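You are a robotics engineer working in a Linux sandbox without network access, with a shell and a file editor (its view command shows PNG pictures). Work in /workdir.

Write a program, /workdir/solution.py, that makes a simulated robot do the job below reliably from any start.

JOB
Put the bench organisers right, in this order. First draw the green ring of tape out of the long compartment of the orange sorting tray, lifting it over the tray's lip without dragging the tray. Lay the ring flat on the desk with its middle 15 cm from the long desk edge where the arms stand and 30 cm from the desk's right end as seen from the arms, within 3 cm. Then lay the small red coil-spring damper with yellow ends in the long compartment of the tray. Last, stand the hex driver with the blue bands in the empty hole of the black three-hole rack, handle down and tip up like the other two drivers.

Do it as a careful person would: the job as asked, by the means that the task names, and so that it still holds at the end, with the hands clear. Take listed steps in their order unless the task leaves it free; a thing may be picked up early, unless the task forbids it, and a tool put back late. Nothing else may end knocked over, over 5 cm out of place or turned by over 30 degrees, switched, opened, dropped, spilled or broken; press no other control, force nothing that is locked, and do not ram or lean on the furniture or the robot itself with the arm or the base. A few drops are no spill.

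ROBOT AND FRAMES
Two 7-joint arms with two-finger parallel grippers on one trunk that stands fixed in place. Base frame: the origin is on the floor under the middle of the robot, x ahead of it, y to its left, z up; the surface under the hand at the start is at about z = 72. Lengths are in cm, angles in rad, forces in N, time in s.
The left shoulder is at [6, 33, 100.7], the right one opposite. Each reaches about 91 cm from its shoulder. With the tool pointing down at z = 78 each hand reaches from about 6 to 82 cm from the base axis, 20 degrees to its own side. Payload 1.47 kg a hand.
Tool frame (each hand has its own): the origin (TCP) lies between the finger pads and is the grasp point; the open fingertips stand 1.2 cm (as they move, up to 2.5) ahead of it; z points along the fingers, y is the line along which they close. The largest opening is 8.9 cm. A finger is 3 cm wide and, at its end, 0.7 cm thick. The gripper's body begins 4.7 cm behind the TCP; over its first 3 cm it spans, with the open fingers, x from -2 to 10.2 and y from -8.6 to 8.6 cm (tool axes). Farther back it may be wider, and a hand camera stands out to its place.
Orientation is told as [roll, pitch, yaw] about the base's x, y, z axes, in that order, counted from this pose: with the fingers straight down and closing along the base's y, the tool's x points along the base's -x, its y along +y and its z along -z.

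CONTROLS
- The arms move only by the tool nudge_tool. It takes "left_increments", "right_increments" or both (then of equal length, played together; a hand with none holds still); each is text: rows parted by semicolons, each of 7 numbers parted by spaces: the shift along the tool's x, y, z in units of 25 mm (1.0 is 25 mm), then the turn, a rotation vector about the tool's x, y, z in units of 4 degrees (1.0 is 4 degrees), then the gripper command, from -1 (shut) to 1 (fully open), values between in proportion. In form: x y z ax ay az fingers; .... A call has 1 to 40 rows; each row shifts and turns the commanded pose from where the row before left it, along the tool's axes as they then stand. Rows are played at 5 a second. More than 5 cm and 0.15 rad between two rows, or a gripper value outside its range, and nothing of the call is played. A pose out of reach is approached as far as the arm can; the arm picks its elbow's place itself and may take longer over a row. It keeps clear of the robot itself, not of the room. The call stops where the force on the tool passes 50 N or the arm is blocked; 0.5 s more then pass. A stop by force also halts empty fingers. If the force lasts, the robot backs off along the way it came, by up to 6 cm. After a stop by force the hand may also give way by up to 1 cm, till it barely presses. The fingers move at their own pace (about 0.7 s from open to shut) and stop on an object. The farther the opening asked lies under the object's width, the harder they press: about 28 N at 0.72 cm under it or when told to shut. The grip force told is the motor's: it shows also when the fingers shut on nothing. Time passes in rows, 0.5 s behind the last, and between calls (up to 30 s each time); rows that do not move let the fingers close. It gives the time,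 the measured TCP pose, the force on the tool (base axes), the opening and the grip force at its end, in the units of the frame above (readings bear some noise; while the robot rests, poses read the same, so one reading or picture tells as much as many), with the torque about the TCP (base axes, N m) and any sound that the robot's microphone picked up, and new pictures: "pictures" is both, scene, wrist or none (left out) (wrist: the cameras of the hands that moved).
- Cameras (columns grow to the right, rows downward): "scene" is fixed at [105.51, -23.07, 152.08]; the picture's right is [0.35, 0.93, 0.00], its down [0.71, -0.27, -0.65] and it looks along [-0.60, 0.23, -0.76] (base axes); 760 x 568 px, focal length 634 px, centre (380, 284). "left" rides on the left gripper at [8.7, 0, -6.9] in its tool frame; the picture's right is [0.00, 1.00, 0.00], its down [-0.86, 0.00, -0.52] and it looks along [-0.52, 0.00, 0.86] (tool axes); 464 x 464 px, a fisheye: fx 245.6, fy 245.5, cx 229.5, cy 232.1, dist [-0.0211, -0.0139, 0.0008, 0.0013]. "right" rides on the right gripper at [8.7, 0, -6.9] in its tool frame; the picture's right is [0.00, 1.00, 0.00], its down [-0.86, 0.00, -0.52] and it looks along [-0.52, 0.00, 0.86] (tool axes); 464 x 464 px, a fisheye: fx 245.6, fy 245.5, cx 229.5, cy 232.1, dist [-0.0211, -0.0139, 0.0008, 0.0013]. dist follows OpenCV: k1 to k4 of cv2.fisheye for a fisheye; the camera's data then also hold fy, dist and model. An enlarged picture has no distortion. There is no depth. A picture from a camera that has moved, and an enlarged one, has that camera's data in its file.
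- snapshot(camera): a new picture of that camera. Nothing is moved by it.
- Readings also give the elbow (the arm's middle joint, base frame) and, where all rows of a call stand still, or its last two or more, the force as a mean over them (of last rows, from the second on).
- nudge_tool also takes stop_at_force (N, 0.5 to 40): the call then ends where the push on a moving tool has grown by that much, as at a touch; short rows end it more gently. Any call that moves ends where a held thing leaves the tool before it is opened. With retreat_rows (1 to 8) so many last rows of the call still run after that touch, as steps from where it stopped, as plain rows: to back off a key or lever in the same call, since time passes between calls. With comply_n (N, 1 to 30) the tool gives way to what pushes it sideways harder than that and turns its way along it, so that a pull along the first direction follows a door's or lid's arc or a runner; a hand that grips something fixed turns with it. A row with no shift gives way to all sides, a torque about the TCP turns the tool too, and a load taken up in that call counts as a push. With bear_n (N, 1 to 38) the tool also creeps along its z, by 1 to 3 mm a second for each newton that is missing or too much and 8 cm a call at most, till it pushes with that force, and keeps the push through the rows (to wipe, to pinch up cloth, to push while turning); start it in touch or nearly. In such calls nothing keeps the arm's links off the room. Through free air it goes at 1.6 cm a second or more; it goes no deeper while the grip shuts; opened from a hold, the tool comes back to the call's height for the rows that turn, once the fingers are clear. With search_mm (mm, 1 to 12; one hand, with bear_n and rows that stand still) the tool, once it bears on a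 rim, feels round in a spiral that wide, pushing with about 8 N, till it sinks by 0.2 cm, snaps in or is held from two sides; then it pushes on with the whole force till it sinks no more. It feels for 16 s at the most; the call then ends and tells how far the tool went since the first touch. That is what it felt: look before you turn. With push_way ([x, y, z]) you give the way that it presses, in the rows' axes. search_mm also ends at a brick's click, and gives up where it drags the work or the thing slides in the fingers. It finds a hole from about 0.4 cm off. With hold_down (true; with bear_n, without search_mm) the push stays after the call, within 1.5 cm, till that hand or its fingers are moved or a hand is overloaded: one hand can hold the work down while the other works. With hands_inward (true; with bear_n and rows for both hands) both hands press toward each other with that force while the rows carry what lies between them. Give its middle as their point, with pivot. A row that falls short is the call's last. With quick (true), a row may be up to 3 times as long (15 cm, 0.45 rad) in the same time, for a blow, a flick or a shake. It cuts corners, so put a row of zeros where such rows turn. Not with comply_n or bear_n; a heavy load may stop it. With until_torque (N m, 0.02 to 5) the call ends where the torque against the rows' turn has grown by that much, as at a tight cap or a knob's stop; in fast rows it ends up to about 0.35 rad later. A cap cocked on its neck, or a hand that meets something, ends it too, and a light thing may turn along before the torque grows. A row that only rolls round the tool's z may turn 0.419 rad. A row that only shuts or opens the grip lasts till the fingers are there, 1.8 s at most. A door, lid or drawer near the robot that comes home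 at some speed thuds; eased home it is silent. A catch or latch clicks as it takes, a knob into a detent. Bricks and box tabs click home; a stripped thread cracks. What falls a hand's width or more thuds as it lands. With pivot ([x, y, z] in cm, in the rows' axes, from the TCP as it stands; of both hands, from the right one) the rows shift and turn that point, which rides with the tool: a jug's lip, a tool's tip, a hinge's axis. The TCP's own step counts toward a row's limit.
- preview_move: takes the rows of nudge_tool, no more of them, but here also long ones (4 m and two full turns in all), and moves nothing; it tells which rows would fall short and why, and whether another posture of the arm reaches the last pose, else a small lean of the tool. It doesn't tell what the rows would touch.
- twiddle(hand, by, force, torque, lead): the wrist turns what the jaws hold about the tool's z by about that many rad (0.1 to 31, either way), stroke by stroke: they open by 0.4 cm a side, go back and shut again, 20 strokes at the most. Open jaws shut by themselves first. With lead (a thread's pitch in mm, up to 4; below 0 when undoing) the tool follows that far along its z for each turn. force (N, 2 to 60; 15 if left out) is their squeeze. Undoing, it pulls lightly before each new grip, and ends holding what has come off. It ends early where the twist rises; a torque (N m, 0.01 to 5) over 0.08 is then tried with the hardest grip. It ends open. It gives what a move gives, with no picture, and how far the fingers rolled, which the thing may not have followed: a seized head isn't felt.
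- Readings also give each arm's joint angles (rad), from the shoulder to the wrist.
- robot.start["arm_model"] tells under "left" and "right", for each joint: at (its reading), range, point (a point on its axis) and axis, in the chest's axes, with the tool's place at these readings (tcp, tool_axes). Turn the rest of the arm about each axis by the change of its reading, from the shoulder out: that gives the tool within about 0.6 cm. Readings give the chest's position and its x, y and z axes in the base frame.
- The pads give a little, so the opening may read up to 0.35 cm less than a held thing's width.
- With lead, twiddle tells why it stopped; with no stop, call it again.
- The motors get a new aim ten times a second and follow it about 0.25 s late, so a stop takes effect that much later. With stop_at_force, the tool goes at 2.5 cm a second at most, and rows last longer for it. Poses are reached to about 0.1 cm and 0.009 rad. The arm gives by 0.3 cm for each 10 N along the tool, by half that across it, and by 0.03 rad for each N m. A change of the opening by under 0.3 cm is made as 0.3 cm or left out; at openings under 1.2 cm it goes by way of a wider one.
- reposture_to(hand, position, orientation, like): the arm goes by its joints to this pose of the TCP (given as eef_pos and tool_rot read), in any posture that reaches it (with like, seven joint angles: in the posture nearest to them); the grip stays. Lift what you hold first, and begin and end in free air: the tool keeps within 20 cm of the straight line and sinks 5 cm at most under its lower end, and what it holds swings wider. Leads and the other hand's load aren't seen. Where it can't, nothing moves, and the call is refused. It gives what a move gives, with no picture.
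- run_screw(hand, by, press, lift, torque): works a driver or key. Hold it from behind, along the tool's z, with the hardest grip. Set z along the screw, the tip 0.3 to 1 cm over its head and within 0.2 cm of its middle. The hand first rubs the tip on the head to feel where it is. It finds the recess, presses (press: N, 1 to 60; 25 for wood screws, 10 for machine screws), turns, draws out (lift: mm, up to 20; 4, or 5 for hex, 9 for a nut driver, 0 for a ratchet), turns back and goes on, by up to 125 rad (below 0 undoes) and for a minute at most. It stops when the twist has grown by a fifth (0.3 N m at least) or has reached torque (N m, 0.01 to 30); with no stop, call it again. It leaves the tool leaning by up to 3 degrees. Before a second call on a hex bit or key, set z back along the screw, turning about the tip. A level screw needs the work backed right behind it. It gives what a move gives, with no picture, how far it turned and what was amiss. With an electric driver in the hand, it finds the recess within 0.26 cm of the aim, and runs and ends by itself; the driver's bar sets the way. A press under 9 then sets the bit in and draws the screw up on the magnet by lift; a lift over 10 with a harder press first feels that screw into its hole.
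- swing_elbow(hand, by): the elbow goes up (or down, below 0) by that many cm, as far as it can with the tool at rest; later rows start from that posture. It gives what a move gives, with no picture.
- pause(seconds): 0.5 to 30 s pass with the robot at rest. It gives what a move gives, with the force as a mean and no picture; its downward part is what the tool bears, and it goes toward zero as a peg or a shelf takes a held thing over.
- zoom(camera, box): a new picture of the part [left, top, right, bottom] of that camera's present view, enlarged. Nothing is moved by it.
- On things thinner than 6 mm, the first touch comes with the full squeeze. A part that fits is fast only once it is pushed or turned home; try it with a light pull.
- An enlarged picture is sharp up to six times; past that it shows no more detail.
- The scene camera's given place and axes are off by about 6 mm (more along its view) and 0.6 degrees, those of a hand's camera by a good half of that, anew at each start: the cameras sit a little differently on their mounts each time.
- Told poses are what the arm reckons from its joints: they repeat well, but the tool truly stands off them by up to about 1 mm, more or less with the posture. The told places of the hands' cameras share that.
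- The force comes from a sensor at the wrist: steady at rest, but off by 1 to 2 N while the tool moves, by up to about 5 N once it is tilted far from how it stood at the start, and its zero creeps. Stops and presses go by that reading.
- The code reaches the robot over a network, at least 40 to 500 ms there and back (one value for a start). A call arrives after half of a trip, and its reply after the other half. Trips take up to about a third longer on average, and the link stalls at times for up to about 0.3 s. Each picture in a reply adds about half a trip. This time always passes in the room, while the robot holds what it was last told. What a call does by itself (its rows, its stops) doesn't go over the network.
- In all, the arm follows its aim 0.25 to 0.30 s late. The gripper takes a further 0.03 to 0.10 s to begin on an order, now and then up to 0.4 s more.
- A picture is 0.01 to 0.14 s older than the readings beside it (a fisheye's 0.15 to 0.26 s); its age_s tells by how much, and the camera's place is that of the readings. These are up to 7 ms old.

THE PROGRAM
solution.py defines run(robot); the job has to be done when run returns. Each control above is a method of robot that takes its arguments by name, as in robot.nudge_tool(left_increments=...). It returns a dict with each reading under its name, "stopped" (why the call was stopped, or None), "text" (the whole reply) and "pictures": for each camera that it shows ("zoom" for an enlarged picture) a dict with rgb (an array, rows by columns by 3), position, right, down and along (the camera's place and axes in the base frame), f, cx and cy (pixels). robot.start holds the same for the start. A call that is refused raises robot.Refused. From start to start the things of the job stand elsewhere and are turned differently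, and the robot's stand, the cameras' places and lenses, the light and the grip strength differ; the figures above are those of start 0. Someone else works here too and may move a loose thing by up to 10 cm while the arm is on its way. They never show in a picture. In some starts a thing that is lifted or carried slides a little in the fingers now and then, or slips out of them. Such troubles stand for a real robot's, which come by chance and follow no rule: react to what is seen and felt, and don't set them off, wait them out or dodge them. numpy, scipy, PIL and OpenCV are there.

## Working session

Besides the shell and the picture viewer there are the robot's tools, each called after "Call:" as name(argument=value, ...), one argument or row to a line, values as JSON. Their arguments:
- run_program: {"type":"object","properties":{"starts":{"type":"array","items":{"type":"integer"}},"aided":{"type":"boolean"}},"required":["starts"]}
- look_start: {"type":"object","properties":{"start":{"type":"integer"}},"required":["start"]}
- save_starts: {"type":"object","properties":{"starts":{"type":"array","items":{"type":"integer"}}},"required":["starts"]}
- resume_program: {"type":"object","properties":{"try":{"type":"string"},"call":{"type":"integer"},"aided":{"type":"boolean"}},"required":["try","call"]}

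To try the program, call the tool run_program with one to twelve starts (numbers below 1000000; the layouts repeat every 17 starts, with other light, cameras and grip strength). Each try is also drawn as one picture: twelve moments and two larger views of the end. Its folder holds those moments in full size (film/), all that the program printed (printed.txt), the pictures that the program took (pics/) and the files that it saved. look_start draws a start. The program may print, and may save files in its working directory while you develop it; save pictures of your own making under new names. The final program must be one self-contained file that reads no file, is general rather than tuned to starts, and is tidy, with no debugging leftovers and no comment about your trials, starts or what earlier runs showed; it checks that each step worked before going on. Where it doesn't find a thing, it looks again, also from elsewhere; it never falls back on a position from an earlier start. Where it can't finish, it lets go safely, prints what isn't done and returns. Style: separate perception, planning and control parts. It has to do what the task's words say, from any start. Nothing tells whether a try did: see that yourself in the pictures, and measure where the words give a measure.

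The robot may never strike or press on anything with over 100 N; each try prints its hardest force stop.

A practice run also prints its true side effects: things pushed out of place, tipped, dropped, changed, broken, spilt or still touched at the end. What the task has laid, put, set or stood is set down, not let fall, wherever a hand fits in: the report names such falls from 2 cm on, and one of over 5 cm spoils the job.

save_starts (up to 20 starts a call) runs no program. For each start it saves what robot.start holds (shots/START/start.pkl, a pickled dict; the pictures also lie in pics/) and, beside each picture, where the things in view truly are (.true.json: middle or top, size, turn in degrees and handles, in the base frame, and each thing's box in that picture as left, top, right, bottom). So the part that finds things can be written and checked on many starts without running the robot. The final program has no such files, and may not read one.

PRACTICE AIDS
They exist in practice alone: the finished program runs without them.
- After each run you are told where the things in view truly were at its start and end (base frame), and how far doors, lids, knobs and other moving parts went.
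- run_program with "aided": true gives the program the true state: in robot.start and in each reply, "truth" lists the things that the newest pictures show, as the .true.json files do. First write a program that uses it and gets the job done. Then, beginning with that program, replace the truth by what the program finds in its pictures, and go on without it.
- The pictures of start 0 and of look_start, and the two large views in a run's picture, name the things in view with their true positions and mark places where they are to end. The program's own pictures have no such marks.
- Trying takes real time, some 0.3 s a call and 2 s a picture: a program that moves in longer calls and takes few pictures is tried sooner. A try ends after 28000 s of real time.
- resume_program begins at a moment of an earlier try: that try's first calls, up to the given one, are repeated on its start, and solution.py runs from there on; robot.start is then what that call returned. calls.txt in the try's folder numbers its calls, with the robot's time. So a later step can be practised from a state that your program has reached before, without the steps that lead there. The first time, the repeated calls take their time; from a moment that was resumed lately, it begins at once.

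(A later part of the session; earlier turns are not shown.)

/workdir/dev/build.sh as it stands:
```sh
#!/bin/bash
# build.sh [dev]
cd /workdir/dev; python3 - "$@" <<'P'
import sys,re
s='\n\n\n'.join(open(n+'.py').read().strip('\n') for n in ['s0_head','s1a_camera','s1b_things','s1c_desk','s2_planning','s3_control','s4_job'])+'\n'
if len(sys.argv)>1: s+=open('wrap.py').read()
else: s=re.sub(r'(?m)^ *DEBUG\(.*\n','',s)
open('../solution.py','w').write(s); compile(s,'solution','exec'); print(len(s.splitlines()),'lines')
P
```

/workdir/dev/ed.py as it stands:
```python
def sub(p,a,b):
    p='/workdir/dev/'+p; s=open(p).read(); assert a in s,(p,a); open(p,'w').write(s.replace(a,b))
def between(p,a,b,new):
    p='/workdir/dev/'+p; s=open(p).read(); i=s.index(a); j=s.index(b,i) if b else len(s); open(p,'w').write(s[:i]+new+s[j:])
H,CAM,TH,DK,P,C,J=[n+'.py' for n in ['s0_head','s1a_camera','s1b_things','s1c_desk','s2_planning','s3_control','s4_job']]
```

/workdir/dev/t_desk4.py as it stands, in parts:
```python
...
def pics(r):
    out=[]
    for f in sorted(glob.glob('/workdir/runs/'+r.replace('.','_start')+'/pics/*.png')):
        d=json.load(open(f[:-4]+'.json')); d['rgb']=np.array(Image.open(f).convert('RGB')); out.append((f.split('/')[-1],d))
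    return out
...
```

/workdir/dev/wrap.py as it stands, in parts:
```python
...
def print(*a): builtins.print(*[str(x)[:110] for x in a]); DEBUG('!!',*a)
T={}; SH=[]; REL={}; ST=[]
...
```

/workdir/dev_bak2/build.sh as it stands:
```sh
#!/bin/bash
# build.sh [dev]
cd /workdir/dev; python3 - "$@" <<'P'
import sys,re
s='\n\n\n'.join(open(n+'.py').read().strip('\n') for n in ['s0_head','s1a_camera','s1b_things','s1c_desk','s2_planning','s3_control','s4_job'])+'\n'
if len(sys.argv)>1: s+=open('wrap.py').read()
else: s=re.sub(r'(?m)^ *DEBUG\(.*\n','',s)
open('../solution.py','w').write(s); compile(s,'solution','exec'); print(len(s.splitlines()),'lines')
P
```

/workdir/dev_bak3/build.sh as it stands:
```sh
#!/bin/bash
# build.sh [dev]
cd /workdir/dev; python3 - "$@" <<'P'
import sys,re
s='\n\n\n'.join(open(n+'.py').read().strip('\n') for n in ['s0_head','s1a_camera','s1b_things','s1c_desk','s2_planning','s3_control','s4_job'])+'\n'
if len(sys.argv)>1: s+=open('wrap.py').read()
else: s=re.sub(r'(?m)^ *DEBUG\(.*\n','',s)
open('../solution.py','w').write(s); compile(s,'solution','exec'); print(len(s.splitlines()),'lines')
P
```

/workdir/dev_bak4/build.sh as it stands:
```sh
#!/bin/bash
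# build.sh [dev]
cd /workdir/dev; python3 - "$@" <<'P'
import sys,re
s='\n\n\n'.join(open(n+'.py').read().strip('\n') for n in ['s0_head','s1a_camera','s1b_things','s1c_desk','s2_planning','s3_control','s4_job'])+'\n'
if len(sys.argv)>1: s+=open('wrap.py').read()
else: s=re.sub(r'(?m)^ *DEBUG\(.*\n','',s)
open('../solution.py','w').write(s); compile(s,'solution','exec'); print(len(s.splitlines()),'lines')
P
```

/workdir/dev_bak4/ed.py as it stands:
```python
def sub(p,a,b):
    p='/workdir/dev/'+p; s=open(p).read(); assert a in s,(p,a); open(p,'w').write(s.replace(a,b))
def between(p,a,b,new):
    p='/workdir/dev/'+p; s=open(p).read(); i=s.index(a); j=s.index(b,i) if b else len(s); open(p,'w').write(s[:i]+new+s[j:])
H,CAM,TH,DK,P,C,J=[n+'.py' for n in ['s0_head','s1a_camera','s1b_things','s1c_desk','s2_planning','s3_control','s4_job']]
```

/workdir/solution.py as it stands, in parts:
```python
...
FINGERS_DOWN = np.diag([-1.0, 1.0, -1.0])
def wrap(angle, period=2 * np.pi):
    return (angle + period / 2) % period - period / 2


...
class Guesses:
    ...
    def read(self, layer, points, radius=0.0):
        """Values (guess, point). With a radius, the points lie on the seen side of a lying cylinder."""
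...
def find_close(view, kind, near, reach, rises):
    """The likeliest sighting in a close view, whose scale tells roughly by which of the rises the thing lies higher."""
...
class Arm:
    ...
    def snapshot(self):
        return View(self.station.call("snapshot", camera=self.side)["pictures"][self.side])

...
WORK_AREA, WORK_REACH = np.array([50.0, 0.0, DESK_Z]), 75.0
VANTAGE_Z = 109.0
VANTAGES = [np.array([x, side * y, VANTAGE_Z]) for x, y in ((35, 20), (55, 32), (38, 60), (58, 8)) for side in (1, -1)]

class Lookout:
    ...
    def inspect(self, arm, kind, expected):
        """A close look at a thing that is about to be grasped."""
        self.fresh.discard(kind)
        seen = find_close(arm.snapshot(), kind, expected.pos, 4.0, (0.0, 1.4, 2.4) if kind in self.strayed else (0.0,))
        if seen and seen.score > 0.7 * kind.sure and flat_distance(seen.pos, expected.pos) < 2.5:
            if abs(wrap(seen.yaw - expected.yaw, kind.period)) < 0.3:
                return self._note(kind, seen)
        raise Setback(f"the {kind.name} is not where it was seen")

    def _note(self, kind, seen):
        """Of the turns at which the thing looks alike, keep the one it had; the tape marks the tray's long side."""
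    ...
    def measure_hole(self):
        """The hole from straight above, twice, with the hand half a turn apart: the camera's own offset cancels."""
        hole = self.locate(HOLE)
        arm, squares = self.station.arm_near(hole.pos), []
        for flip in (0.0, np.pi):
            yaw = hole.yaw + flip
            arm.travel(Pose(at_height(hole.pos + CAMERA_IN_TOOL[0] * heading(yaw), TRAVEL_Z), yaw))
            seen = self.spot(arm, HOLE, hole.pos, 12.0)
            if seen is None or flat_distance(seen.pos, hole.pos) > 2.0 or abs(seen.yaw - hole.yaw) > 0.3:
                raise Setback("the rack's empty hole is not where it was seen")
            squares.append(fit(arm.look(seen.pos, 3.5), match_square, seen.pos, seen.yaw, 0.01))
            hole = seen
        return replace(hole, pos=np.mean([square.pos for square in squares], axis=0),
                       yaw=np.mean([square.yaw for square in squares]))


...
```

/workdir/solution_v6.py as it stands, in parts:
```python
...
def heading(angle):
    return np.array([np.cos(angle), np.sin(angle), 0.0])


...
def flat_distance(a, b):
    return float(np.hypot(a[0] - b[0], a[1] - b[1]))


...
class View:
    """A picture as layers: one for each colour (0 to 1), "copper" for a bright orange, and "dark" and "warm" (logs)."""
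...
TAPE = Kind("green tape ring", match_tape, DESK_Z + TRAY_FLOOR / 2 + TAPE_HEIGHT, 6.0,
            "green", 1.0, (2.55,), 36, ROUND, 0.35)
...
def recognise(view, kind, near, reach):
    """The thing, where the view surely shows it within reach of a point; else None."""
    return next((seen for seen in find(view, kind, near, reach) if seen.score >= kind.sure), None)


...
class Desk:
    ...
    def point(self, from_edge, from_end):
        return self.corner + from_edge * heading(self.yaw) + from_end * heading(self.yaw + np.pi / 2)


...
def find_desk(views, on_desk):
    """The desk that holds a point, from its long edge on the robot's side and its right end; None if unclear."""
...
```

```bash
cd /workdir && cat > dev/t_final.py <<'P'
import sys,json,glob,os,numpy as np,cv2
sys.path.insert(0,'/workdir')
from solution_v6 import *
from multiprocessing import Pool
np.set_printoptions(precision=2,suppress=True)
G={}
for k in range(17):
    for c in ('left','right','scene'):
        for t in json.load(open(f'/workdir/shots/{k}/pics/000_{c}.true.json'))['things']:
            if t['name']=='desk front':
                y=np.radians(t['yaw'])+np.pi/2; G[k]=np.array(t['top'])+heading(y)-48*heading(y+np.pi/2)
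def load(j):
    p=json.load(open(j)); p['rgb']=cv2.imread(j[:-4]+'png')[...,::-1].copy(); return p
def one(d):
    n=int(d.split('start')[1]); g=G[n%17]
    js=[j for j in sorted(glob.glob(d+'/pics/*_right.json')+glob.glob(d+'/pics/*_left.json')) if '000_' not in j]
    high=[j for j in js if json.load(open(j))['position'][2]>114]
    views=[]; desk=None
    for j in high[:4]:
        views.append(View(load(j)))
        if len(views)>1:
            desk=find_desk(views,g+[6,20,0])
            if desk: break
    if not desk: return n,None
    goal=desk.point(15,30); out=[]
    for j in high[-3:]:
        p=load(j)
        if flat_distance(p['position'],g)<13:
            s=recognise(View(p),TAPE,g,6.)
            if s: out.append(flat_distance(s.pos,goal))
    return n,(flat_distance(goal,g),out, 'last pic high' if js[-1]==high[-1] else 'LAST PIC LOW')
ds=[d for p in ('029','030','034','035') for d in sorted(glob.glob(f'/workdir/runs/{p}_start*'))]
for n,r in Pool(2).map(one,ds): print(n,r and (round(r[0],2),np.round(r[1],2),r[2]))
P
time python3 dev/t_final.py
```

```text
53 (0.71, array([0.06]), 'last pic high')
54 (0.76, array([0.12]), 'last pic high')
55 (0.51, array([0.74]), 'last pic high')
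56 (0.45, array([0.29]), 'last pic high')
57 (0.66, array([0.54]), 'last pic high')
58 (0.14, array([0.71]), 'last pic high')
59 (0.32, array([0.51]), 'last pic high')
60 (0.76, array([0.33]), 'last pic high')
68 (0.37, array([0.52]), 'last pic high')
69 (1.1, array([0.74]), 'last pic high')
123456 (0.32, array([0.84]), 'last pic high')
20417 (0.91, array([0.21]), 'last pic high')
314159 (0.32, array([0.56]), 'last pic high')
650002 (0.42, array([0.35]), 'last pic high')
78 (0.32, array([1.02]), 'last pic high')
79 (0.32, array([0.32]), 'last pic high')
80 (0.51, array([], dtype=float64), 'last pic high')
81 (0.28, array([0.13]), 'last pic high')
82 (0.24, array([0.73, 0.74]), 'last pic high')
83 (0.28, array([0.71]), 'last pic high')
84 (0.32, array([0.29]), 'last pic high')
909091 (0.51, array([0.63]), 'last pic high')
70 (0.55, array([0.58]), 'last pic high')
71 (0.36, array([0.45]), 'last pic high')
72 (0.76, array([0.82]), 'last pic high')
73 (0.95, array([0.38]), 'last pic high')
74 (0.48, array([0.84]), 'last pic high')
75 (0.71, array([0.68]), 'last pic high')
76 (0.51, array([0.93]), 'last pic high')
77 (0.71, array([0.42]), 'last pic high')
94 (0.83, array([0.15]), 'last pic high')
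95 (0.14, array([0.4]), 'last pic high')
96 (0.32, array([0.65]), 'last pic high')
97 (0.52, array([0.24]), 'last pic high')
100 (0.71, array([0.62]), 'last pic high')
101 (0.32, array([0.64]), 'last pic high')
102 (1.05, array([0.86]), 'last pic high')
103 (0.51, array([0.54]), 'last pic high')
98 (0.86, array([0.77]), 'last pic high')
99 (1.21, array([], dtype=float64), 'LAST PIC LOW')
real	0m29.957s
user	0m57.795s
sys	0m0.766s
```

```bash
cd /workdir/dev && python3 - <<'P'
from ed import *
sub(J,'''        """A close look at a thing that is about to be grasped."""
        self.fresh.discard(kind)
        seen = find_close(arm.snapshot(), kind, expected.pos, 4.0, (0.0, 1.4, 2.4) if kind in self.strayed else (0.0,))
        if seen and seen.score > 0.7 * kind.sure and flat_distance(seen.pos, expected.pos) < 2.5:
            if abs(wrap(seen.yaw - expected.yaw, kind.period)) < 0.3:
                return self._note(kind, seen)
        raise''','''        """A close look at a thing that is about to be grasped; a sure sighting elsewhere serves the next attempt."""
        self.fresh.discard(kind)
        rises = (0.0, 1.4, 2.4) if kind in self.strayed else (0.0,)
        seen = find_close(arm.snapshot(), kind, expected.pos, SIGHTING_SPREAD, rises)
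        if seen and seen.score > 0.7 * kind.sure and flat_distance(seen.pos, expected.pos) < 2.5:
            if abs(wrap(seen.yaw - expected.yaw, kind.period)) < 0.3:
                return self._note(kind, seen)
        if seen and seen.score >= kind.sure:
            self._note(kind, seen)
        raise''')
sub(J,'flat_distance(seen.pos, hole.pos) > 2.0 or','flat_distance(seen.pos, hole.pos) > SIGHTING_SPREAD or')
sub(J,'VANTAGE_Z = 109.0\n','SIGHTING_SPREAD = 4.0    # the most that two views of a thing at rest differ by, the cameras being off their told places\nVANTAGE_Z = 109.0\n')
P
cat > hook_cam.py <<'P'


# ---------------- development: extra camera error ----------------
class Skewed:
    def __init__(self,robot):
        self.r=robot; self.Refused=robot.Refused; g=np.random.default_rng()
        sg=lambda: g.choice([-1.,1.])
        self.err={}
        for h in ('left','right'):
            s=sg()
            self.err[h]=(np.array([s*0.75,sg()*0.3,sg()*0.6]),Rotation.from_rotvec(np.radians([sg()*0.2,s*0.6,sg()*0.4])).as_matrix())
            builtins.print('cam',h,self.err[h][0],np.degrees(Rotation.from_matrix(self.err[h][1]).as_rotvec()))
        self.last=dict(robot.start)
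        self.start=self.fix(dict(robot.start),None)
    def fix(self,r,cam):
        self.last.update(r); r=dict(r); pics={}
        for c,p in r.get('pictures',{}).items():
            h=cam if c=='zoom' else c; p=dict(p)
            if h in self.err:
                R=Rotation.from_euler('xyz',self.last[h+'_tool_rot']).as_matrix()@FINGERS_DOWN; d,Q=self.err[h]
                p['position']=np.array(p['position'])+R@d
                for k in ('right','down','along'): p[k]=R@Q@R.T@np.array(p[k])
            pics[c]=p
        r['pictures']=pics; return r
    def __getattr__(self,n):
        return lambda **a: self.fix(getattr(self.r,n)(**a),a.get('camera'))
_run2=run
def run(robot): _run2(Skewed(robot))
P
./build.sh; awk 'length>120' ../solution.py; cp ../solution.py ../solution_v7.py; grep -n "SIGHTING_SPREAD" ../solution.py
```

```text
1533 lines
1135:SIGHTING_SPREAD = 4.0    # the most that two views of a thing at rest differ by, the cameras being off their told places
1163:        seen = find_close(arm.snapshot(), kind, expected.pos, SIGHTING_SPREAD, rises)
1229:            if seen is None or flat_distance(seen.pos, hole.pos) > SIGHTING_SPREAD or abs(seen.yaw - hole.yaw) > 0.3:
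```

Call:
run_program(
  starts=[99,61],
)

```text
start 99: the program ran to its end; ended at 158 s after 102 calls; force stops 0; side effects: none; picture: runs/036_start99/film.png
truly, at the start (base frame, cm): insulating tape middle [69.8, 15.1, 73.3], turned -135.0 degrees; desk front top [84.8, 39.6, 72.0], turned -135.0 degrees; spare damper middle [74.4, 43.2, 72.7], turned -59.0 degrees; sorting tray top [69.8, 15.1, 72.4], turned -135.0 degrees; blue banded hex driver middle [41.3, -1.7, 72.8], turned -135.0 degrees; left rack hole top [59.5, -29.5, 72.4], turned -135.0 degrees; bottle cap middle [66.1, -22.3, 82.7], turned -135.0 degrees; cleaning toothbrush middle [55.5, -13.1, 72.8], turned -132.0 degrees; dusting brush middle [58.7, -16.3, 72.8], turned -127.0 degrees; red banded hex driver middle [57.3, -31.8, 80.8], turned -135.0 degrees; silver banded hex driver middle [55.0, -34.1, 80.8], turned -135.0 degrees; shock oil bottle middle [66.1, -22.3, 77.6], turned -135.0 degrees; driver rack middle [57.3, -31.8, 74.5], turned -135.0 degrees; ball bearing middle [61.3, 17.5, 72.6], turned -135.0 degrees; ball bearing middle [62.2, 19.8, 72.6], turned -135.0 degrees; ball bearing middle [63.8, 17.1, 72.6], turned -135.0 degrees
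truly, at the end (base frame, cm): insulating tape middle [51.1, 3.9, 72.9], turned -135.0 degrees; desk front top [84.8, 39.6, 72.0], turned -135.0 degrees; spare damper middle [70.2, 14.9, 73.1], turned -135.0 degrees; sorting tray top [69.8, 15.1, 72.4], turned -135.0 degrees; blue banded hex driver middle [59.4, -29.6, 80.8], turned 41.0 degrees; left rack hole top [59.5, -29.5, 72.4], turned -135.0 degrees; silver banded hex driver middle [55.0, -34.1, 80.8], turned -135.0 degrees; red banded hex driver middle [57.3, -31.8, 80.8], turned -135.0 degrees
truly, parts that move: kitchen scale tare button slides from 0 (shut) to 2 (open) mm: -0 at the start, -0 to -0 on the way, -0 at the end; charger start button slides from 0 (shut) to 2 (open) mm: -0 at the start, -0 to -0 on the way, -0 at the end
All three steps are done.

start 61: the program ran to its end; ended at 203 s after 136 calls; force stops 0; side effects: none; picture: runs/036_start61/film.png
truly, at the start (base frame, cm): insulating tape middle [38.7, 0.0, 73.3], turned -90.0 degrees; desk front top [32.0, 28.0, 72.0], turned -90.0 degrees; spare damper middle [23.6, 32.3, 72.7], turned -74.0 degrees; sorting tray top [38.7, 0.0, 72.4], turned -90.0 degrees; blue banded hex driver middle [30.4, -32.0, 72.8], turned -90.0 degrees; left rack hole top [63.0, -38.8, 72.4], turned -90.0 degrees; cell checker middle [53.0, 1.0, 73.2], turned -98.0 degrees; bottle cap middle [62.5, -29.0, 82.7], turned -90.0 degrees; charger mode dial middle [64.2, 11.4, 77.0], turned to 35.0 degrees (shut -35.0, open 35.0); charger start button middle [64.2, 8.1, 76.2], slid to -0.0 (shut 0.0, open 0.2); rod end middle [33.1, 3.5, 72.6], turned -100.0 degrees; sorting tray middle [35.0, 0.0, 73.1], turned -90.0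 degrees; rod end middle [32.5, 2.1, 72.6], turned -15.0 degrees; rod end middle [30.2, 4.0, 72.6], turned -70.0 degrees; ball bearing middle [33.0, -2.8, 72.6], turned -90.0 degrees; wheel nut middle [51.6, 22.6, 72.7], turned -70.0 degrees
truly, at the end (base frame, cm): insulating tape middle [33.8, -19.4, 72.9], turned -90.0 degrees; desk front top [32.0, 28.0, 72.0], turned -90.0 degrees; spare damper middle [38.9, -0.3, 73.1], turned -91.0 degrees; sorting tray top [38.7, 0.0, 72.4], turned -90.0 degrees; blue banded hex driver middle [63.0, -38.9, 80.8], turned 86.0 degrees; left rack hole top [63.0, -38.8, 72.4], turned -90.0 degrees; large sealing ring middle [53.6, 56.3, 72.9], turned -90.0 degrees; small sealing ring middle [55.9, 56.5, 73.0], turned -89.0 degrees; motor mount middle [55.0, 63.1, 73.2], turned -110.0 degrees; socket spanner middle [57.1, 59.7, 73.2], turned -125.0 degrees; foam tape pad middle [55.5, 67.9, 73.2], turned -118.0 degrees; silver banded hex driver middle [63.0, -45.2, 80.8], turned -90.0 degrees; red banded hex driver middle [63.0, -42.0, 80.8], turned -90.0 degrees; pinion gear middle [61.5, 60.0, 73.2], turned -90.0 degrees; spares bag film middle [61.0, 66.2, 73.8], its own corners [[50.2, 83.5, 73.0], [50.2, 48.9, 72.5], [71.9, 48.9, 72.5], [71.9, 83.5, 73.0]], 93% lying open; bag zip strip middle [61.1, 48.5, 72.5], turned -90.0 degrees
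truly, parts that move: charger mode dial turns from -35 (shut) to 35 (open) degrees: 35 at the start, 35 to 35 on the way, 35 at the end; charger start button slides from 0 (shut) to 2 (open) mm: -0 at the start, -0 to -0 on the way, -0 at the end; kitchen scale tare button slides from 0 (shut) to 2 (open) mm: -0 at the start, -0 to -0 on the way, -0 at the end
Setback: the blue-banded driver is not where it was seen
All three steps are done.
```

```bash
cd /workdir/dev && ./build.sh dev && cat hook_cam.py >> ../solution.py && python3 -c "compile(open('../solution.py').read(),'s','exec')"
```

```text
1606 lines
```

Call:
run_program(
  starts=[0,1,3,5,10,14],
  aided=true,
)

```text
start 0: the program ran to its end; ended at 1429 s after 820 calls; force stops 0; side effects: none; picture: runs/037_start0/film.png
truly, at the start (base frame, cm): insulating tape middle [43.7, 5.0, 73.3], turned -90.0 degrees; desk front top [37.0, 33.0, 72.0], turned -90.0 degrees; spare damper middle [49.5, 36.5, 72.7], turned -115.0 degrees; sorting tray top [43.7, 5.0, 72.4], turned -90.0 degrees; blue banded hex driver middle [35.4, -27.0, 72.8], turned -90.0 degrees; left rack hole top [68.0, -33.8, 72.4], turned -90.0 degrees; charger mode dial middle [69.2, 16.4, 77.0], turned to 35.0 degrees (shut -35.0, open 35.0); charger start button middle [69.2, 13.1, 76.2], slid to -0.0 (shut 0.0, open 0.2); balance board middle [63.5, 22.5, 72.8], turned -90.0 degrees; battery charger middle [72.0, 18.0, 74.6], turned -90.0 degrees; wheel nut middle [58.4, 27.6, 72.7], turned -30.0 degrees; wheel nut middle [56.6, 27.6, 72.7], turned -70.0 degrees; balance board lead middle [66.4, 26.3, 72.4]; parts dish middle [57.5, 28.4, 72.8], turned -90.0 degrees; cell checker middle [58.0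, 6.0, 73.2], turned -98.0 degrees; wheel nut middle [58.4, 29.3, 72.7], turned -50.0 degrees
truly, at the end (base frame, cm): insulating tape middle [37.2, -15.1, 72.9], turned -90.0 degrees; desk front top [37.0, 33.0, 72.0], turned -90.0 degrees; spare damper middle [43.6, 4.8, 73.1], turned -90.0 degrees; sorting tray top [43.7, 5.1, 72.4], turned -90.0 degrees; blue banded hex driver middle [32.1, -36.4, 72.8], turned -93.0 degrees; left rack hole top [70.8, -34.5, 72.4], turned -111.0 degrees; large sealing ring middle [58.6, 61.3, 72.9], turned -90.0 degrees; small sealing ring middle [60.9, 61.5, 73.0], turned -89.0 degrees; motor mount middle [60.0, 68.1, 73.2], turned -110.0 degrees; socket spanner middle [62.1, 64.7, 73.2], turned -125.0 degrees
truly, parts that move: charger mode dial turns from -35 (shut) to 35 (open) degrees: 35 at the start, 35 to 35 on the way, 35 at the end; charger start button slides from 0 (shut) to 2 (open) mm: -0 at the start, -0 to -0 on the way, -0 at the end; kitchen scale tare button slides from 0 (shut) to 2 (open) mm: -0 at the start, -0 to -0 on the way, -0 at the end
cam left [ 0.75  0.3  -0.6 ] [ 0.2  0.6 -0.4]
cam right [ 0.75 -0.3  -0.6 ] [0.2 0.6 0.4]
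Setback: the driver does not go into the hole
Setback: the blue-banded driver is not where it was seen
Setback: the driver does not go into the hole
Setback: the blue-banded driver is not where it was seen
Setback: the blue-banded driver is not where it was seen
Setback: the driver does not go into the hole
Setback: the blue-banded driver is not where it was seen
Setback: the blue-banded driver is not where it was seen
Setback: the driver does not go into the hole
Setback: the blue-banded driver is not where it was seen
Setback: the blue-banded driver is not where it was seen
Setback: the driver does not go into the hole
Not done: stand the driver in the rack

start 1: the program ran to its end; ended at 1283 s after 899 calls; force stops 0; side effects: parts tray was pushed out of place; picture: runs/037_start1/film.png
truly, at the start (base frame, cm): insulating tape middle [43.7, 10.0, 73.3], turned -90.0 degrees; desk front top [37.0, 38.0, 72.0], turned -90.0 degrees; spare damper middle [25.4, 7.7, 72.7], turned -61.0 degrees; sorting tray top [43.7, 10.0, 72.4], turned -90.0 degrees; blue banded hex driver middle [35.4, -22.0, 72.8], turned -90.0 degrees; left rack hole top [68.0, -28.8, 72.4], turned -90.0 degrees; charger start button middle [69.2, 18.1, 76.2], slid to -0.0 (shut 0.0, open 0.2); charger mode dial middle [69.2, 21.4, 77.0], turned to 35.0 degrees (shut -35.0, open 35.0); cell checker middle [58.0, 11.0, 73.2], turned -98.0 degrees; measuring cup middle [67.5, 2.5, 75.0], turned -90.0 degrees; battery charger middle [72.0, 23.0, 74.6], turned -90.0 degrees; sponge middle [58.0, -1.0, 73.6]; balance board middle [63.5, 27.5, 72.8], turned -90.0 degrees; balance board lead middle [66.4, 31.3, 72.4]; charger mains plug middle [87.3, 12.0, 78.6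], turned -90.0 degrees; wheel nut middle [58.4, 32.6, 72.7], turned -30.0 degrees
truly, at the end (base frame, cm): insulating tape middle [39.1, -9.3, 73.3], turned -86.0 degrees; desk front top [37.0, 38.0, 72.0], turned -90.0 degrees; spare damper middle [25.4, 7.7, 72.7], turned -61.0 degrees; sorting tray top [38.7, -9.0, 72.4], turned -90.0 degrees; blue banded hex driver middle [35.4, -22.0, 72.8], turned -90.0 degrees; left rack hole top [68.0, -28.8, 72.4], turned -90.0 degrees; wheel nut middle [56.6, 34.3, 72.7], turned -90.0 degrees
truly, parts that move: charger start button slides from 0 (shut) to 2 (open) mm: -0 at the start, -0 to -0 on the way, -0 at the end; charger mode dial turns from -35 (shut) to 35 (open) degrees: 35 at the start, 35 to 35 on the way, 35 at the end; kitchen scale tare button slides from 0 (shut) to 2 (open) mm: -0 at the start, -0 to -0 on the way, -0 at the end
cam left [-0.75  0.3  -0.6 ] [ 0.2 -0.6  0.4]
cam right [-0.75  0.3   0.6 ] [-0.2 -0.6  0.4]
Setback: the fingers came down on something
Setback: the green tape ring is not where it was seen
Setback: the green tape ring is not where it was seen
Setback: the green tape ring is not where it was seen
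Setback: the orange tray was not found
Setback: the orange tray was not found
Setback: the orange tray was not found
Setback: the orange tray was not found
Setback: the orange tray was not found
Setback: the orange tray was not found
Setback: the orange tray was not found
Setback: the orange tray was not found
Setback: the orange tray was not found
Setback: the orange tray was not found
Setback: the orange tray was not found
Setback: the orange tray was not found
Setback: the orange tray was not found
Not done: lay the damper in the tray; stand the driver in the rack

start 3: the program ran to its end; ended at 559 s after 348 calls; force stops 0; side effects: none; picture: runs/037_start3/film.png
truly, at the start (base frame, cm): insulating tape middle [43.7, 15.0, 73.3], turned -90.0 degrees; desk front top [37.0, 43.0, 72.0], turned -90.0 degrees; spare damper middle [32.5, 28.2, 72.7], turned 178.0 degrees; sorting tray top [43.7, 15.0, 72.4], turned -90.0 degrees; blue banded hex driver middle [35.4, -17.0, 72.8], turned -90.0 degrees; left rack hole top [68.0, -23.8, 72.4], turned -90.0 degrees; bottle cap middle [67.5, -14.0, 82.7], turned -90.0 degrees; dusting brush middle [58.0, -15.0, 72.8], turned -82.0 degrees; cleaning toothbrush middle [53.5, -15.0, 72.8], turned -87.0 degrees; shock oil bottle middle [67.5, -14.0, 77.6], turned -90.0 degrees; red banded hex driver middle [68.0, -27.0, 80.8], turned -90.0 degrees; silver banded hex driver middle [68.0, -30.2, 80.8], turned -90.0 degrees; driver rack middle [68.0, -27.0, 74.5], turned -90.0 degrees; kitchen scale tare button middle [73.4, -10.5, 73.9], slid to -0.0 (shut 0.0, open 0.2); sponge middle [58.0, 4.0, 73.6]; rod end middle [38.1, 18.5, 72.6], turned -100.0 degrees
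truly, at the end (base frame, cm): insulating tape middle [38.8, -5.0, 72.9], turned -90.0 degrees; desk front top [37.0, 43.0, 72.0], turned -90.0 degrees; spare damper middle [43.4, 13.7, 73.1], turned 91.0 degrees; sorting tray top [43.7, 14.9, 72.4], turned -90.0 degrees; blue banded hex driver middle [67.2, -23.7, 80.8], turned 90.0 degrees; left rack hole top [67.0, -23.5, 72.4], turned -88.0 degrees; parts dish middle [57.5, 38.4, 72.8], turned -90.0 degrees; large sealing ring middle [58.6, 71.3, 72.9], turned -90.0 degrees
truly, parts that move: kitchen scale tare button slides from 0 (shut) to 2 (open) mm: -0 at the start, -0 to -0 on the way, -0 at the end; charger mode dial turns from -35 (shut) to 35 (open) degrees: 35 at the start, 35 to 35 on the way, 35 at the end; charger start button slides from 0 (shut) to 2 (open) mm: -0 at the start, -0 to -0 on the way, -0 at the end
cam left [-0.75 -0.3  -0.6 ] [ 0.2 -0.6 -0.4]
cam right [-0.75 -0.3   0.6 ] [ 0.2 -0.6 -0.4]
Setback: the red damper did not come to rest at the expected height
Setback: the blue-banded driver is not where it was seen
Setback: the driver has shifted too far in the fingers
Setback: the driver has shifted too far in the fingers
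Setback: the driver has shifted too far in the fingers
All three steps are done.

start 5: the program ran to its end; ended at 283 s after 137 calls; force stops 0; side effects: none; picture: runs/037_start5/film.png
truly, at the start (base frame, cm): insulating tape middle [43.7, 15.0, 73.3], turned -90.0 degrees; desk front top [37.0, 43.0, 72.0], turned -90.0 degrees; spare damper middle [42.1, 28.4, 72.7], turned 107.0 degrees; sorting tray top [43.7, 15.0, 72.4], turned -90.0 degrees; blue banded hex driver middle [35.4, -17.0, 72.8], turned -90.0 degrees; left rack hole top [68.0, -23.8, 72.4], turned -90.0 degrees; charger mode dial middle [69.2, 26.4, 77.0], turned to 35.0 degrees (shut -35.0, open 35.0); charger start button middle [69.2, 23.1, 76.2], slid to -0.0 (shut 0.0, open 0.2); cell checker middle [58.0, 16.0, 73.2], turned -98.0 degrees; balance board middle [63.5, 32.5, 72.8], turned -90.0 degrees; battery charger middle [72.0, 28.0, 74.6], turned -90.0 degrees; wheel nut middle [58.4, 37.6, 72.7], turned -30.0 degrees; wheel nut middle [56.6, 37.6, 72.7], turned -70.0 degrees; balance board lead middle [66.4, 36.3, 72.4]; parts dish middle [57.5, 38.4, 72.8], turned -90.0 degrees; wheel nut middle [58.4, 39.3, 72.7], turned -50.0 degrees
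truly, at the end (base frame, cm): insulating tape middle [40.2, -4.1, 72.9], turned -95.0 degrees; desk front top [37.0, 43.0, 72.0], turned -90.0 degrees; spare damper middle [44.6, 15.6, 73.1], turned 90.0 degrees; sorting tray top [43.7, 15.0, 72.4], turned -90.0 degrees; blue banded hex driver middle [67.9, -23.9, 80.8], turned 87.0 degrees; left rack hole top [68.0, -23.8, 72.4], turned -90.0 degrees; parts dish middle [57.5, 38.4, 72.8], turned -90.0 degrees; large sealing ring middle [58.6, 71.3, 72.9], turned -90.0 degrees
truly, parts that move: charger mode dial turns from -35 (shut) to 35 (open) degrees: 35 at the start, 35 to 35 on the way, 35 at the end; charger start button slides from 0 (shut) to 2 (open) mm: -0 at the start, -0 to -0 on the way, -0 at the end; kitchen scale tare button slides from 0 (shut) to 2 (open) mm: -0 at the start, -0 to -0 on the way, -0 at the end
cam left [-0.75 -0.3   0.6 ] [-0.2 -0.6 -0.4]
cam right [ 0.75 -0.3   0.6 ] [-0.2  0.6 -0.4]
Setback: the green tape ring is not where it was seen
Setback: the blue-banded driver is not where it was seen
All three steps are done.

start 10: the program ran to its end; ended at 504 s after 273 calls; force stops 0; side effects: none; picture: runs/037_start10/film.png
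truly, at the start (base frame, cm): insulating tape middle [38.7, 0.0, 73.3], turned -90.0 degrees; desk front top [32.0, 28.0, 72.0], turned -90.0 degrees; spare damper middle [23.6, 32.3, 72.7], turned -74.0 degrees; sorting tray top [38.7, 0.0, 72.4], turned -90.0 degrees; blue banded hex driver middle [30.4, -32.0, 72.8], turned -90.0 degrees; left rack hole top [63.0, -38.8, 72.4], turned -90.0 degrees; charger start button middle [64.2, 8.1, 76.2], slid to -0.0 (shut 0.0, open 0.2); charger mode dial middle [64.2, 11.4, 77.0], turned to 35.0 degrees (shut -35.0, open 35.0); cell checker middle [53.0, 1.0, 73.2], turned -98.0 degrees; cleaning toothbrush middle [48.5, -30.0, 72.8], turned -87.0 degrees; measuring cup middle [62.5, -7.5, 75.0], turned -90.0 degrees; dusting brush middle [53.0, -30.0, 72.8], turned -82.0 degrees; battery charger middle [67.0, 13.0, 74.6], turned -90.0 degrees; sponge middle [53.0, -11.0, 73.6]; bottle cap middle [62.5, -29.0, 82.7], turned -90.0 degrees; balance board middle [58.5, 17.5, 72.8], turned -90.0 degrees
truly, at the end (base frame, cm): insulating tape middle [33.5, -18.9, 72.9], turned -90.0 degrees; desk front top [32.0, 28.0, 72.0], turned -90.0 degrees; spare damper middle [31.7, 0.6, 74.1], turned -87.0 degrees; sorting tray top [38.8, -0.9, 72.4], turned -90.0 degrees; blue banded hex driver middle [63.0, -38.9, 80.8], turned 86.0 degrees; left rack hole top [63.0, -38.8, 72.4], turned -90.0 degrees; large sealing ring middle [53.6, 56.3, 72.9], turned -90.0 degrees; motor mount middle [55.0, 63.1, 73.2], turned -110.0 degrees; socket spanner middle [57.1, 59.7, 73.2], turned -125.0 degrees; foam tape pad middle [55.5, 67.9, 73.2], turned -118.0 degrees; silver banded hex driver middle [63.0, -45.2, 80.8], turned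 -90.0 degrees; red banded hex driver middle [63.0, -42.0, 80.8], turned -90.0 degrees; spares bag film middle [61.0, 66.2, 73.8], its own corners [[50.2, 83.5, 73.0], [50.2, 48.9, 72.5], [71.9, 48.9, 72.5], [71.9, 83.5, 73.0]], 93% lying open; bag zip strip middle [61.1, 48.5, 72.5], turned -90.0 degrees; gear cover middle [55.8, 74.5, 73.3], turned -110.0 degrees; foam strip middle [59.1, 71.0, 73.3], turned -82.0 degrees
truly, parts that move: charger start button slides from 0 (shut) to 2 (open) mm: -0 at the start, -0 to -0 on the way, -0 at the end; charger mode dial turns from -35 (shut) to 35 (open) degrees: 35 at the start, 35 to 35 on the way, 35 at the end; kitchen scale tare button slides from 0 (shut) to 2 (open) mm: -0 at the start, -0 to -0 on the way, -0 at the end
cam left [-0.75 -0.3  -0.6 ] [ 0.2 -0.6 -0.4]
cam right [-0.75  0.3   0.6 ] [ 0.2 -0.6  0.4]
Setback: the red damper did not come to rest at the expected height
Setback: the red damper did not come to rest at the expected height
Setback: the red damper is not where it was seen
Setback: the blue-banded driver is not where it was seen
Setback: the blue-banded driver is not where it was seen
All three steps are done.

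start 14: the program ran to its end; ended at 208 s after 123 calls; force stops 0; side effects: none; picture: runs/037_start14/film.png
truly, at the start (base frame, cm): insulating tape middle [69.8, 15.1, 73.3], turned -135.0 degrees; desk front top [84.8, 39.6, 72.0], turned -135.0 degrees; spare damper middle [74.4, 43.2, 72.7], turned -59.0 degrees; sorting tray top [69.8, 15.1, 72.4], turned -135.0 degrees; blue banded hex driver middle [41.3, -1.7, 72.8], turned -135.0 degrees; left rack hole top [59.5, -29.5, 72.4], turned -135.0 degrees; bottle cap middle [66.1, -22.3, 82.7], turned -135.0 degrees; cleaning toothbrush middle [55.5, -13.1, 72.8], turned -132.0 degrees; dusting brush middle [58.7, -16.3, 72.8], turned -127.0 degrees; red banded hex driver middle [57.3, -31.8, 80.8], turned -135.0 degrees; silver banded hex driver middle [55.0, -34.1, 80.8], turned -135.0 degrees; shock oil bottle middle [66.1, -22.3, 77.6], turned -135.0 degrees; ball bearing middle [61.3, 17.5, 72.6], turned -135.0 degrees; driver rack middle [57.3, -31.8, 74.5], turned -135.0 degrees; ball bearing middle [62.2, 19.8, 72.6], turned -135.0 degrees; ball bearing middle [63.8, 17.1, 72.6], turned -135.0 degrees
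truly, at the end (base frame, cm): insulating tape middle [52.3, 6.2, 72.9], turned -135.0 degrees; desk front top [84.8, 39.6, 72.0], turned -135.0 degrees; spare damper middle [69.9, 15.2, 73.1], turned -135.0 degrees; sorting tray top [69.8, 15.1, 72.4], turned -135.0 degrees; blue banded hex driver middle [59.5, -29.5, 80.8], turned 43.0 degrees; left rack hole top [59.5, -29.5, 72.4], turned -135.0 degrees; silver banded hex driver middle [55.0, -34.1, 80.8], turned -135.0 degrees; red banded hex driver middle [57.3, -31.8, 80.8], turned -135.0 degrees
truly, parts that move: kitchen scale tare button slides from 0 (shut) to 2 (open) mm: -0 at the start, -0 to -0 on the way, -0 at the end
cam left [ 0.75  0.3  -0.6 ] [0.2 0.6 0.4]
cam right [-0.75 -0.3  -0.6 ] [-0.2 -0.6 -0.4]
All three steps are done.
```

```bash
cd /workdir && cp solution_v7.py solution.py; echo == 1; head -75 runs/037_start1/log.txt | grep -v "^rep" | cut -c1-170 | head -60; echo == 10; grep -n "orange tray\|!!\|moved sorting\|goal" runs/037_start10/log.txt | cut -c1-150 | head -24; echo == 0;  grep -E "seat|poke|hole \[|held blue|rack|!!|insp.*driver" runs/037_start0/log.txt | cut -c1-150 | head -50
```

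```text
== 1
nud l [62.3 13.6 96.9] [-0.3  0.6  0.9  1.4 -0.5  1.3 -2.5] 8.88 0.9 tape_is_laid/survey/views/travel/rise 
   spot 3 green tape ring 0.854 [45.43  9.36] 332.9 err [ 1.73 -0.64]
   spot 3 orange tray 0.503 [40.07  9.41] -90.5 err [-3.66 -4.29]
   spot 3 red damper 0.91 [26.74  7.14] 119.5 err [ 1.34 -0.56]
   spot 4 blue-banded driver 0.608 [ 37.51 -23.37] 177.1 err [ 2.11 -1.37]
   spot 6 rack's empty hole NONE
   spot 8 rack's empty hole 0.698 [ 68.52 -28.75] 260.3 err [0.52 0.05]
   goal [39.16 -9.29 72.  ] err [1.16 0.71 0.  ]
   rank 2 [(11.33, 'l', 2.5), (11.45, 'l', 2.5)] 0.532
nud l [46.1  7.  84. ] [-0.2  1.1  1.   1.3 -0.3  1.8 -2.3] 2.87 34.7 lay_tape/take/move 
   insp 9 green tape ring 0.673 [45.07  9.93 74.1 ] 332.9 err [ 1.37 -0.07]
nud l [45.9  7.7 78.4] [-0.2  1.1  0.9  1.4 -0.4  1.7 -2.4] 2.87 36.7 lay_tape/take/move 
   insp 10 green tape ring 0.838 [45.01  9.96 74.1 ] 332.9 err [ 1.31 -0.04]
nud l [45.8  7.8 78.2] [-0.2  1.1  0.9  1.4 -0.4  1.7 -2.4] 2.87 38.4 lay_tape/take/move 
nud l [45.8  7.7 76.7] [-0.2  1.1  0.9  1.4 -0.4  1.6 -2.4] 2.87 41.3 lay_tape/take/feel stopped in row 11 (left hand): the force on the tool changed by as much as was as
   *moved insulating tape [43.7 10.  73.3] -90.0 -> [44.1  9.9 73.3] -89.0 0 lay_tape/take/feel 41.3
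   !! Setback: the fingers came down on something
nud l [45.8  7.7 84. ] [-0.2  1.   1.   1.4 -0.3  1.7 -2.3] 2.87 43.0 recover/rise/shift 
nud l [45.7  7.6 97. ] [-0.2  0.9  1.1  1.2 -0.2  2.  -2.3] 2.87 45.2 recover/rise/shift 
nud l [45.8  7.7 97. ] [-0.2  0.9  1.1  1.2 -0.2  2.  -2.3] 8.84 46.9 recover/set_fingers 
nud r [ 32.  -55.  103.7] [ 0.5 -0.9 -0.9  2.2 -0.6  1.6 -2.4] 8.88 48.8 recover/set_fingers 
   spot 11 green tape ring 0.91 [45.63  9.52] 332.9 err [ 1.53 -0.38]
   spot 12 orange tray 0.528 [41.12  9.94] -0.7 err [ 1.12 -0.1 ]
   rank 4 [(3.84, 'l', 2.5), (3.84, 'l', 2.5), (4.0, 'r', 2.5), (4.09, 'r', 2.5)] 0.925
nud l [44.8  7.3 84. ] [-0.8  0.9  1.6  2.6 -2.   1.3  2. ] 2.97 65.4 lay_tape/take/move 
   !! Setback: the green tape ring is not where it was seen
nud l [44.8  7.3 97. ] [-1.   0.9  2.   2.5 -1.7  1.4  1.7] 2.97 68.2 recover/rise/shift 
nud l [44.9  7.3 97.1] [-1.   0.9  2.   2.5 -1.7  1.4  1.7] 8.88 69.7 recover/set_fingers 
nud r [ 32.  -55.  103.6] [ 0.5 -0.9 -0.9  2.2 -0.6  1.6 -2.4] 8.88 70.7 recover/set_fingers 
   spot 14 green tape ring 0.894 [45.66  9.55] 332.9 err [ 1.56 -0.35]
   spot 15 orange tray 0.498 [41.57  9.36] -0.0 err [ 1.57 -0.64]
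   rank 4 [(2.72, 'l', 2.5), (2.73, 'l', 2.5), (2.89, 'r', 2.5), (2.97, 'r', 2.5)] 0.963
nud l [45.  11.8 84. ] [-1.   0.9  1.6  2.7 -2.   1.2  2. ] 2.87 93.0 lay_tape/take/move 
   !! Setback: the green tape ring is not where it was seen
nud l [44.9 11.9 97.2] [-1.2  1.   2.1  2.6 -1.7  1.3  1.7] 2.87 95.9 recover/rise/shift 
nud l [44.9 11.9 97.1] [-1.2  1.   2.1  2.6 -1.7  1.3  1.7] 8.88 97.3 recover/set_fingers 
nud r [ 32.  -55.  103.6] [ 0.5 -0.9 -0.9  2.2 -0.6  1.6 -2.4] 8.88 98.4 recover/set_fingers 
   spot 17 green tape ring 0.904 [45.65  9.57] 332.9 err [ 1.55 -0.33]
   spot 18 orange tray 0.499 [41.05  9.94] -0.0 err [ 1.05 -0.06]
   rank 6 [(4.13, 'l', 0.0), (4.24, 'l', 0.0), (4.26, 'r', 0.0), (4.32, 'r', 0.0)] 1.382
nud l [45.7  9.5 83.9] [-0.8  1.   1.5  2.2 -1.1  1.2  1.3] 7.99 119.5 lay_tape/take/move 
== 10
4:   spot 3 orange tray 0.496 [35.43 -1.62] 0.2 err [ 0.43 -1.61]
10:   goal [ 34.28 -18.84  72.  ] err [1.28 1.16 0.  ]
33:   spot 15 orange tray 0.707 [36.17  0.53] 0.5 err [1.17 0.57]
50:   spot 19 orange tray 0.594 [33.26  1.44] 89.6 err [-5.42  5.14]
53:   !! Setback: the red damper did not come to rest at the expected height
82:   spot 25 orange tray 0.582 [35.76  0.25] 91.9 err [-3.06  3.85]
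85:   !! Setback: the red damper did not come to rest at the expected height
103:   !! Setback: the red damper is not where it was seen
110:   spot 29 orange tray 0.556 [35.95 -1.11] 180.8 err [-6.45 -1.26]
127:   spot 34 orange tray 0.615 [37.98  1.84] 269.7 err [-0.73 -1.96]
161:   !! Setback: the blue-banded driver is not where it was seen
173:   !! Setback: the blue-banded driver is not where it was seen
253:   spot 78 orange tray 0.567 [36.4  -1.26] 180.5 err [-6.1  -1.39]
268:   *moved sorting tray [35.2  0.1 73.1] -90.0 -> [35.1 -0.9 73.1] -90.0 0 lay_damper/take/set_fingers 479.2
271:   spot 82 orange tray 0.835 [35.4  -1.37] 178.8 err [-7.1  -0.39]
283:   !! All three steps are done.
== 0
   spot 6 rack's empty hole NONE
   spot 10 rack's empty hole NONE
   spot 22 rack's empty hole NONE
   spot 26 rack's empty hole NONE
   spot 30 rack's empty hole NONE
   spot 32 rack's empty hole 0.831 [ 66.33 -34.17] 263.1 err [-1.67 -0.37]
   spot 33 rack's empty hole 0.734 [ 67.83 -32.17] 269.2 err [-0.17  1.63]
   spot 35 rack's empty hole 0.654 [ 68.29 -35.06] 269.4 err [ 0.29 -1.26]
   hole [ 68.13 -33.79  77.  ] 267.967 err [0.13 0.01]
   insp 37 blue-banded driver 0.882 [ 33.95 -27.37  72.8 ] 179.2 err [-1.45 -0.37]
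   insp 38 blue-banded driver 0.789 [ 33.99 -27.42  72.8 ] 179.0 err [-1.41 -0.42]
   *held blue banded hex driver [-0.41 -0.    2.31] -91.0 90 1.63 155.3
   rack check 0.608 [0.87 0.27 0.  ]
   seat [ 1.15  1.9  -0.26] [ 1.17  1.85 -0.26] 0.974
   *moved left rack hole [ 68.  -33.8  72.4] -90.0 -> [ 68.3 -33.8  72.4] -92.0 None stand_driver/insert_driver/carry/swing 174.8
   seat [ 1.15  1.9  -0.26] [ 1.16  1.91 -0.26] 0.972
   poke 0.0 0.0 [ 0.05 -0.1   1.61]
   seat [ 1.15  1.9  -0.26] [ 1.17  1.9  -0.25] 0.964
   poke 0.32 0.0 [ 0.04 -0.03  1.6 ]
   seat [ 1.15  1.9  -0.26] [ 1.16  1.92 -0.25] 0.962
   *moved left rack hole [ 67.9 -33.8  72.4] -89.0 -> [ 68.3 -33.8  72.4] -92.0 None stand_driver/insert_driver/move 197.2
   *moved driver rack [ 67.9 -37.   74.5] -89.0 -> [ 68.2 -37.   74.5] -92.0 0 stand_driver/insert_driver/move 197.2
   poke -0.32 0.0 [0.03 0.07 1.57]
   seat [ 1.15  1.9  -0.26] [ 1.14  1.95 -0.24] 0.966
   poke 0.0 0.32 [ 0.02 -0.04  1.58]
   seat [ 1.15  1.9  -0.26] [ 1.14  1.93 -0.24] 0.969
   *moved left rack hole [ 68.  -34.1  72.4] -90.0 -> [ 68.1 -33.8  72.4] -91.0 None stand_driver/insert_driver/move 215.3
   *moved driver rack [ 68.  -37.3  74.5] -90.0 -> [ 68.  -37.   74.5] -91.0 0 stand_driver/insert_driver/move 215.3
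   poke 0.0 -0.32 [ 0.03 -0.01  1.55]
   seat [ 1.15  1.9  -0.26] [ 1.15  1.93 -0.23] 0.962
   *moved left rack hole [ 68.2 -33.7  72.4] -91.0 -> [ 67.9 -34.   72.4] -90.0 None stand_driver/insert_driver/move 224.3
   *moved driver rack [ 68.1 -36.9  74.5] -91.0 -> [ 67.9 -37.2  74.5] -90.0 0 stand_driver/insert_driver/move 224.3
   poke 0.32 0.32 [ 0.07 -0.07  1.59]
   seat [ 1.15  1.9  -0.26] [ 1.16  1.92 -0.23] 0.96
   *moved left rack hole [ 67.8 -34.   72.4] -89.0 -> [ 68.4 -33.8  72.4] -93.0 None stand_driver/insert_driver/move 233.4
   *moved driver rack [ 67.9 -37.2  74.5] -89.0 -> [ 68.2 -37.   74.5] -93.0 0 stand_driver/insert_driver/move 233.4
   poke -0.32 -0.32 [ 0.08 -0.02  1.59]
   seat [ 1.15  1.9  -0.26] [ 1.17  1.9  -0.23] 0.968
   *moved left rack hole [ 68.5 -33.8  72.4] -93.0 -> [ 68.1 -33.6  72.4] -91.0 None stand_driver/insert_driver/move 242.8
   poke 0.32 -0.32 [0.05 0.02 1.59]
   seat [ 1.15  1.9  -0.26] [ 1.16  1.92 -0.22] 0.939
   *moved left rack hole [ 68.  -33.6  72.4] -90.0 -> [ 68.2 -34.1  72.4] -91.0 None stand_driver/insert_driver/move 252.0
   *moved driver rack [ 68.  -36.8  74.5] -90.0 -> [ 68.1 -37.3  74.5] -91.0 0 stand_driver/insert_driver/move 252.0
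   poke -0.32 0.32 [ 0.02 -0.04  1.59]
   seat [ 1.15  1.9  -0.26] [ 1.14  1.98 -0.21] 0.973
   *moved left rack hole [ 68.2 -34.2  72.4] -91.0 -> [ 67.7 -33.8  72.4] -89.0 None stand_driver/insert_driver/move 261.4
   *moved driver rack [ 68.1 -37.4  74.5] -91.0 -> [ 67.8 -37.   74.5] -89.0 0 stand_driver/insert_driver/move 261.4
   poke 0.64 0.0 [ 0.1  -0.04  1.56]
   seat [ 1.15  1.9  -0.26] [ 1.13  1.98 -0.21] 0.971
   *moved left rack hole [ 67.6 -33.8  72.4] -88.0 -> [ 68.7 -33.9  72.4] -95.0 None stand_driver/insert_driver/move 270.8
```

```bash
cd /workdir && python3 - <<'P'
import cv2,json,numpy as np,glob
rows=[]
for d in ['035_start99','036_start61','034_start70','034_start73','034_start94','034_start96']:
    p=json.load(open(f'runs/{d}/pics/000_right.json')); print(d,{k:(np.round(v,4).tolist() if not isinstance(v,str) else v) for k,v in p.items() if k in('f','fy','cx','cy','dist','right','along')})
    im=cv2.imread(f'runs/{d}/pics/000_right.png')[230:]
    im=(255*(im/255.)**0.6).astype(np.uint8)
    for y in (40,120,180): cv2.line(im,(0,y),(464,y),(0,255,0),1)
    for x in (120,340): cv2.line(im,(x,0),(x,234),(0,255,0),1)
    rows.append(im)
cv2.imwrite('dev/tile_f.png',np.vstack([np.hstack(rows[:3]),np.hstack(rows[3:])]))
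print(cv2.__version__)
import scipy; print(scipy.__version__)
P
```

```text
035_start99 {'right': [-0.0007, 1.0, -0.0], 'along': [0.5176, 0.0004, -0.8556], 'f': 245.6, 'cx': 229.5, 'cy': 232.1, 'fy': 245.5, 'dist': [-0.0211, -0.0139, 0.0008, 0.0013]}
036_start61 {'right': [0.0003, 1.0, -0.0027], 'along': [0.5171, -0.0025, -0.8559], 'f': 245.6, 'cx': 229.5, 'cy': 232.1, 'fy': 245.5, 'dist': [-0.0211, -0.0139, 0.0008, 0.0013]}
034_start70 {'right': [0.0015, 1.0, 0.0004], 'along': [0.5169, -0.0004, -0.856], 'f': 245.6, 'cx': 229.5, 'cy': 232.1, 'fy': 245.5, 'dist': [-0.0211, -0.0139, 0.0008, 0.0013]}
034_start73 {'right': [0.0012, 1.0, 0.0022], 'along': [0.5162, 0.0012, -0.8565], 'f': 245.6, 'cx': 229.5, 'cy': 232.1, 'fy': 245.5, 'dist': [-0.0211, -0.0139, 0.0008, 0.0013]}
034_start94 {'right': [-0.0016, 1.0, 0.0011], 'along': [0.5168, 0.0018, -0.8561], 'f': 245.6, 'cx': 229.5, 'cy': 232.1, 'fy': 245.5, 'dist': [-0.0211, -0.0139, 0.0008, 0.0013]}
034_start96 {'right': [-0.0008, 1.0, -0.0001], 'along': [0.5184, 0.0003, -0.8551], 'f': 245.6, 'cx': 229.5, 'cy': 232.1, 'fy': 245.5, 'dist': [-0.0211, -0.0139, 0.0008, 0.0013]}
4.12.0
1.16.1
```

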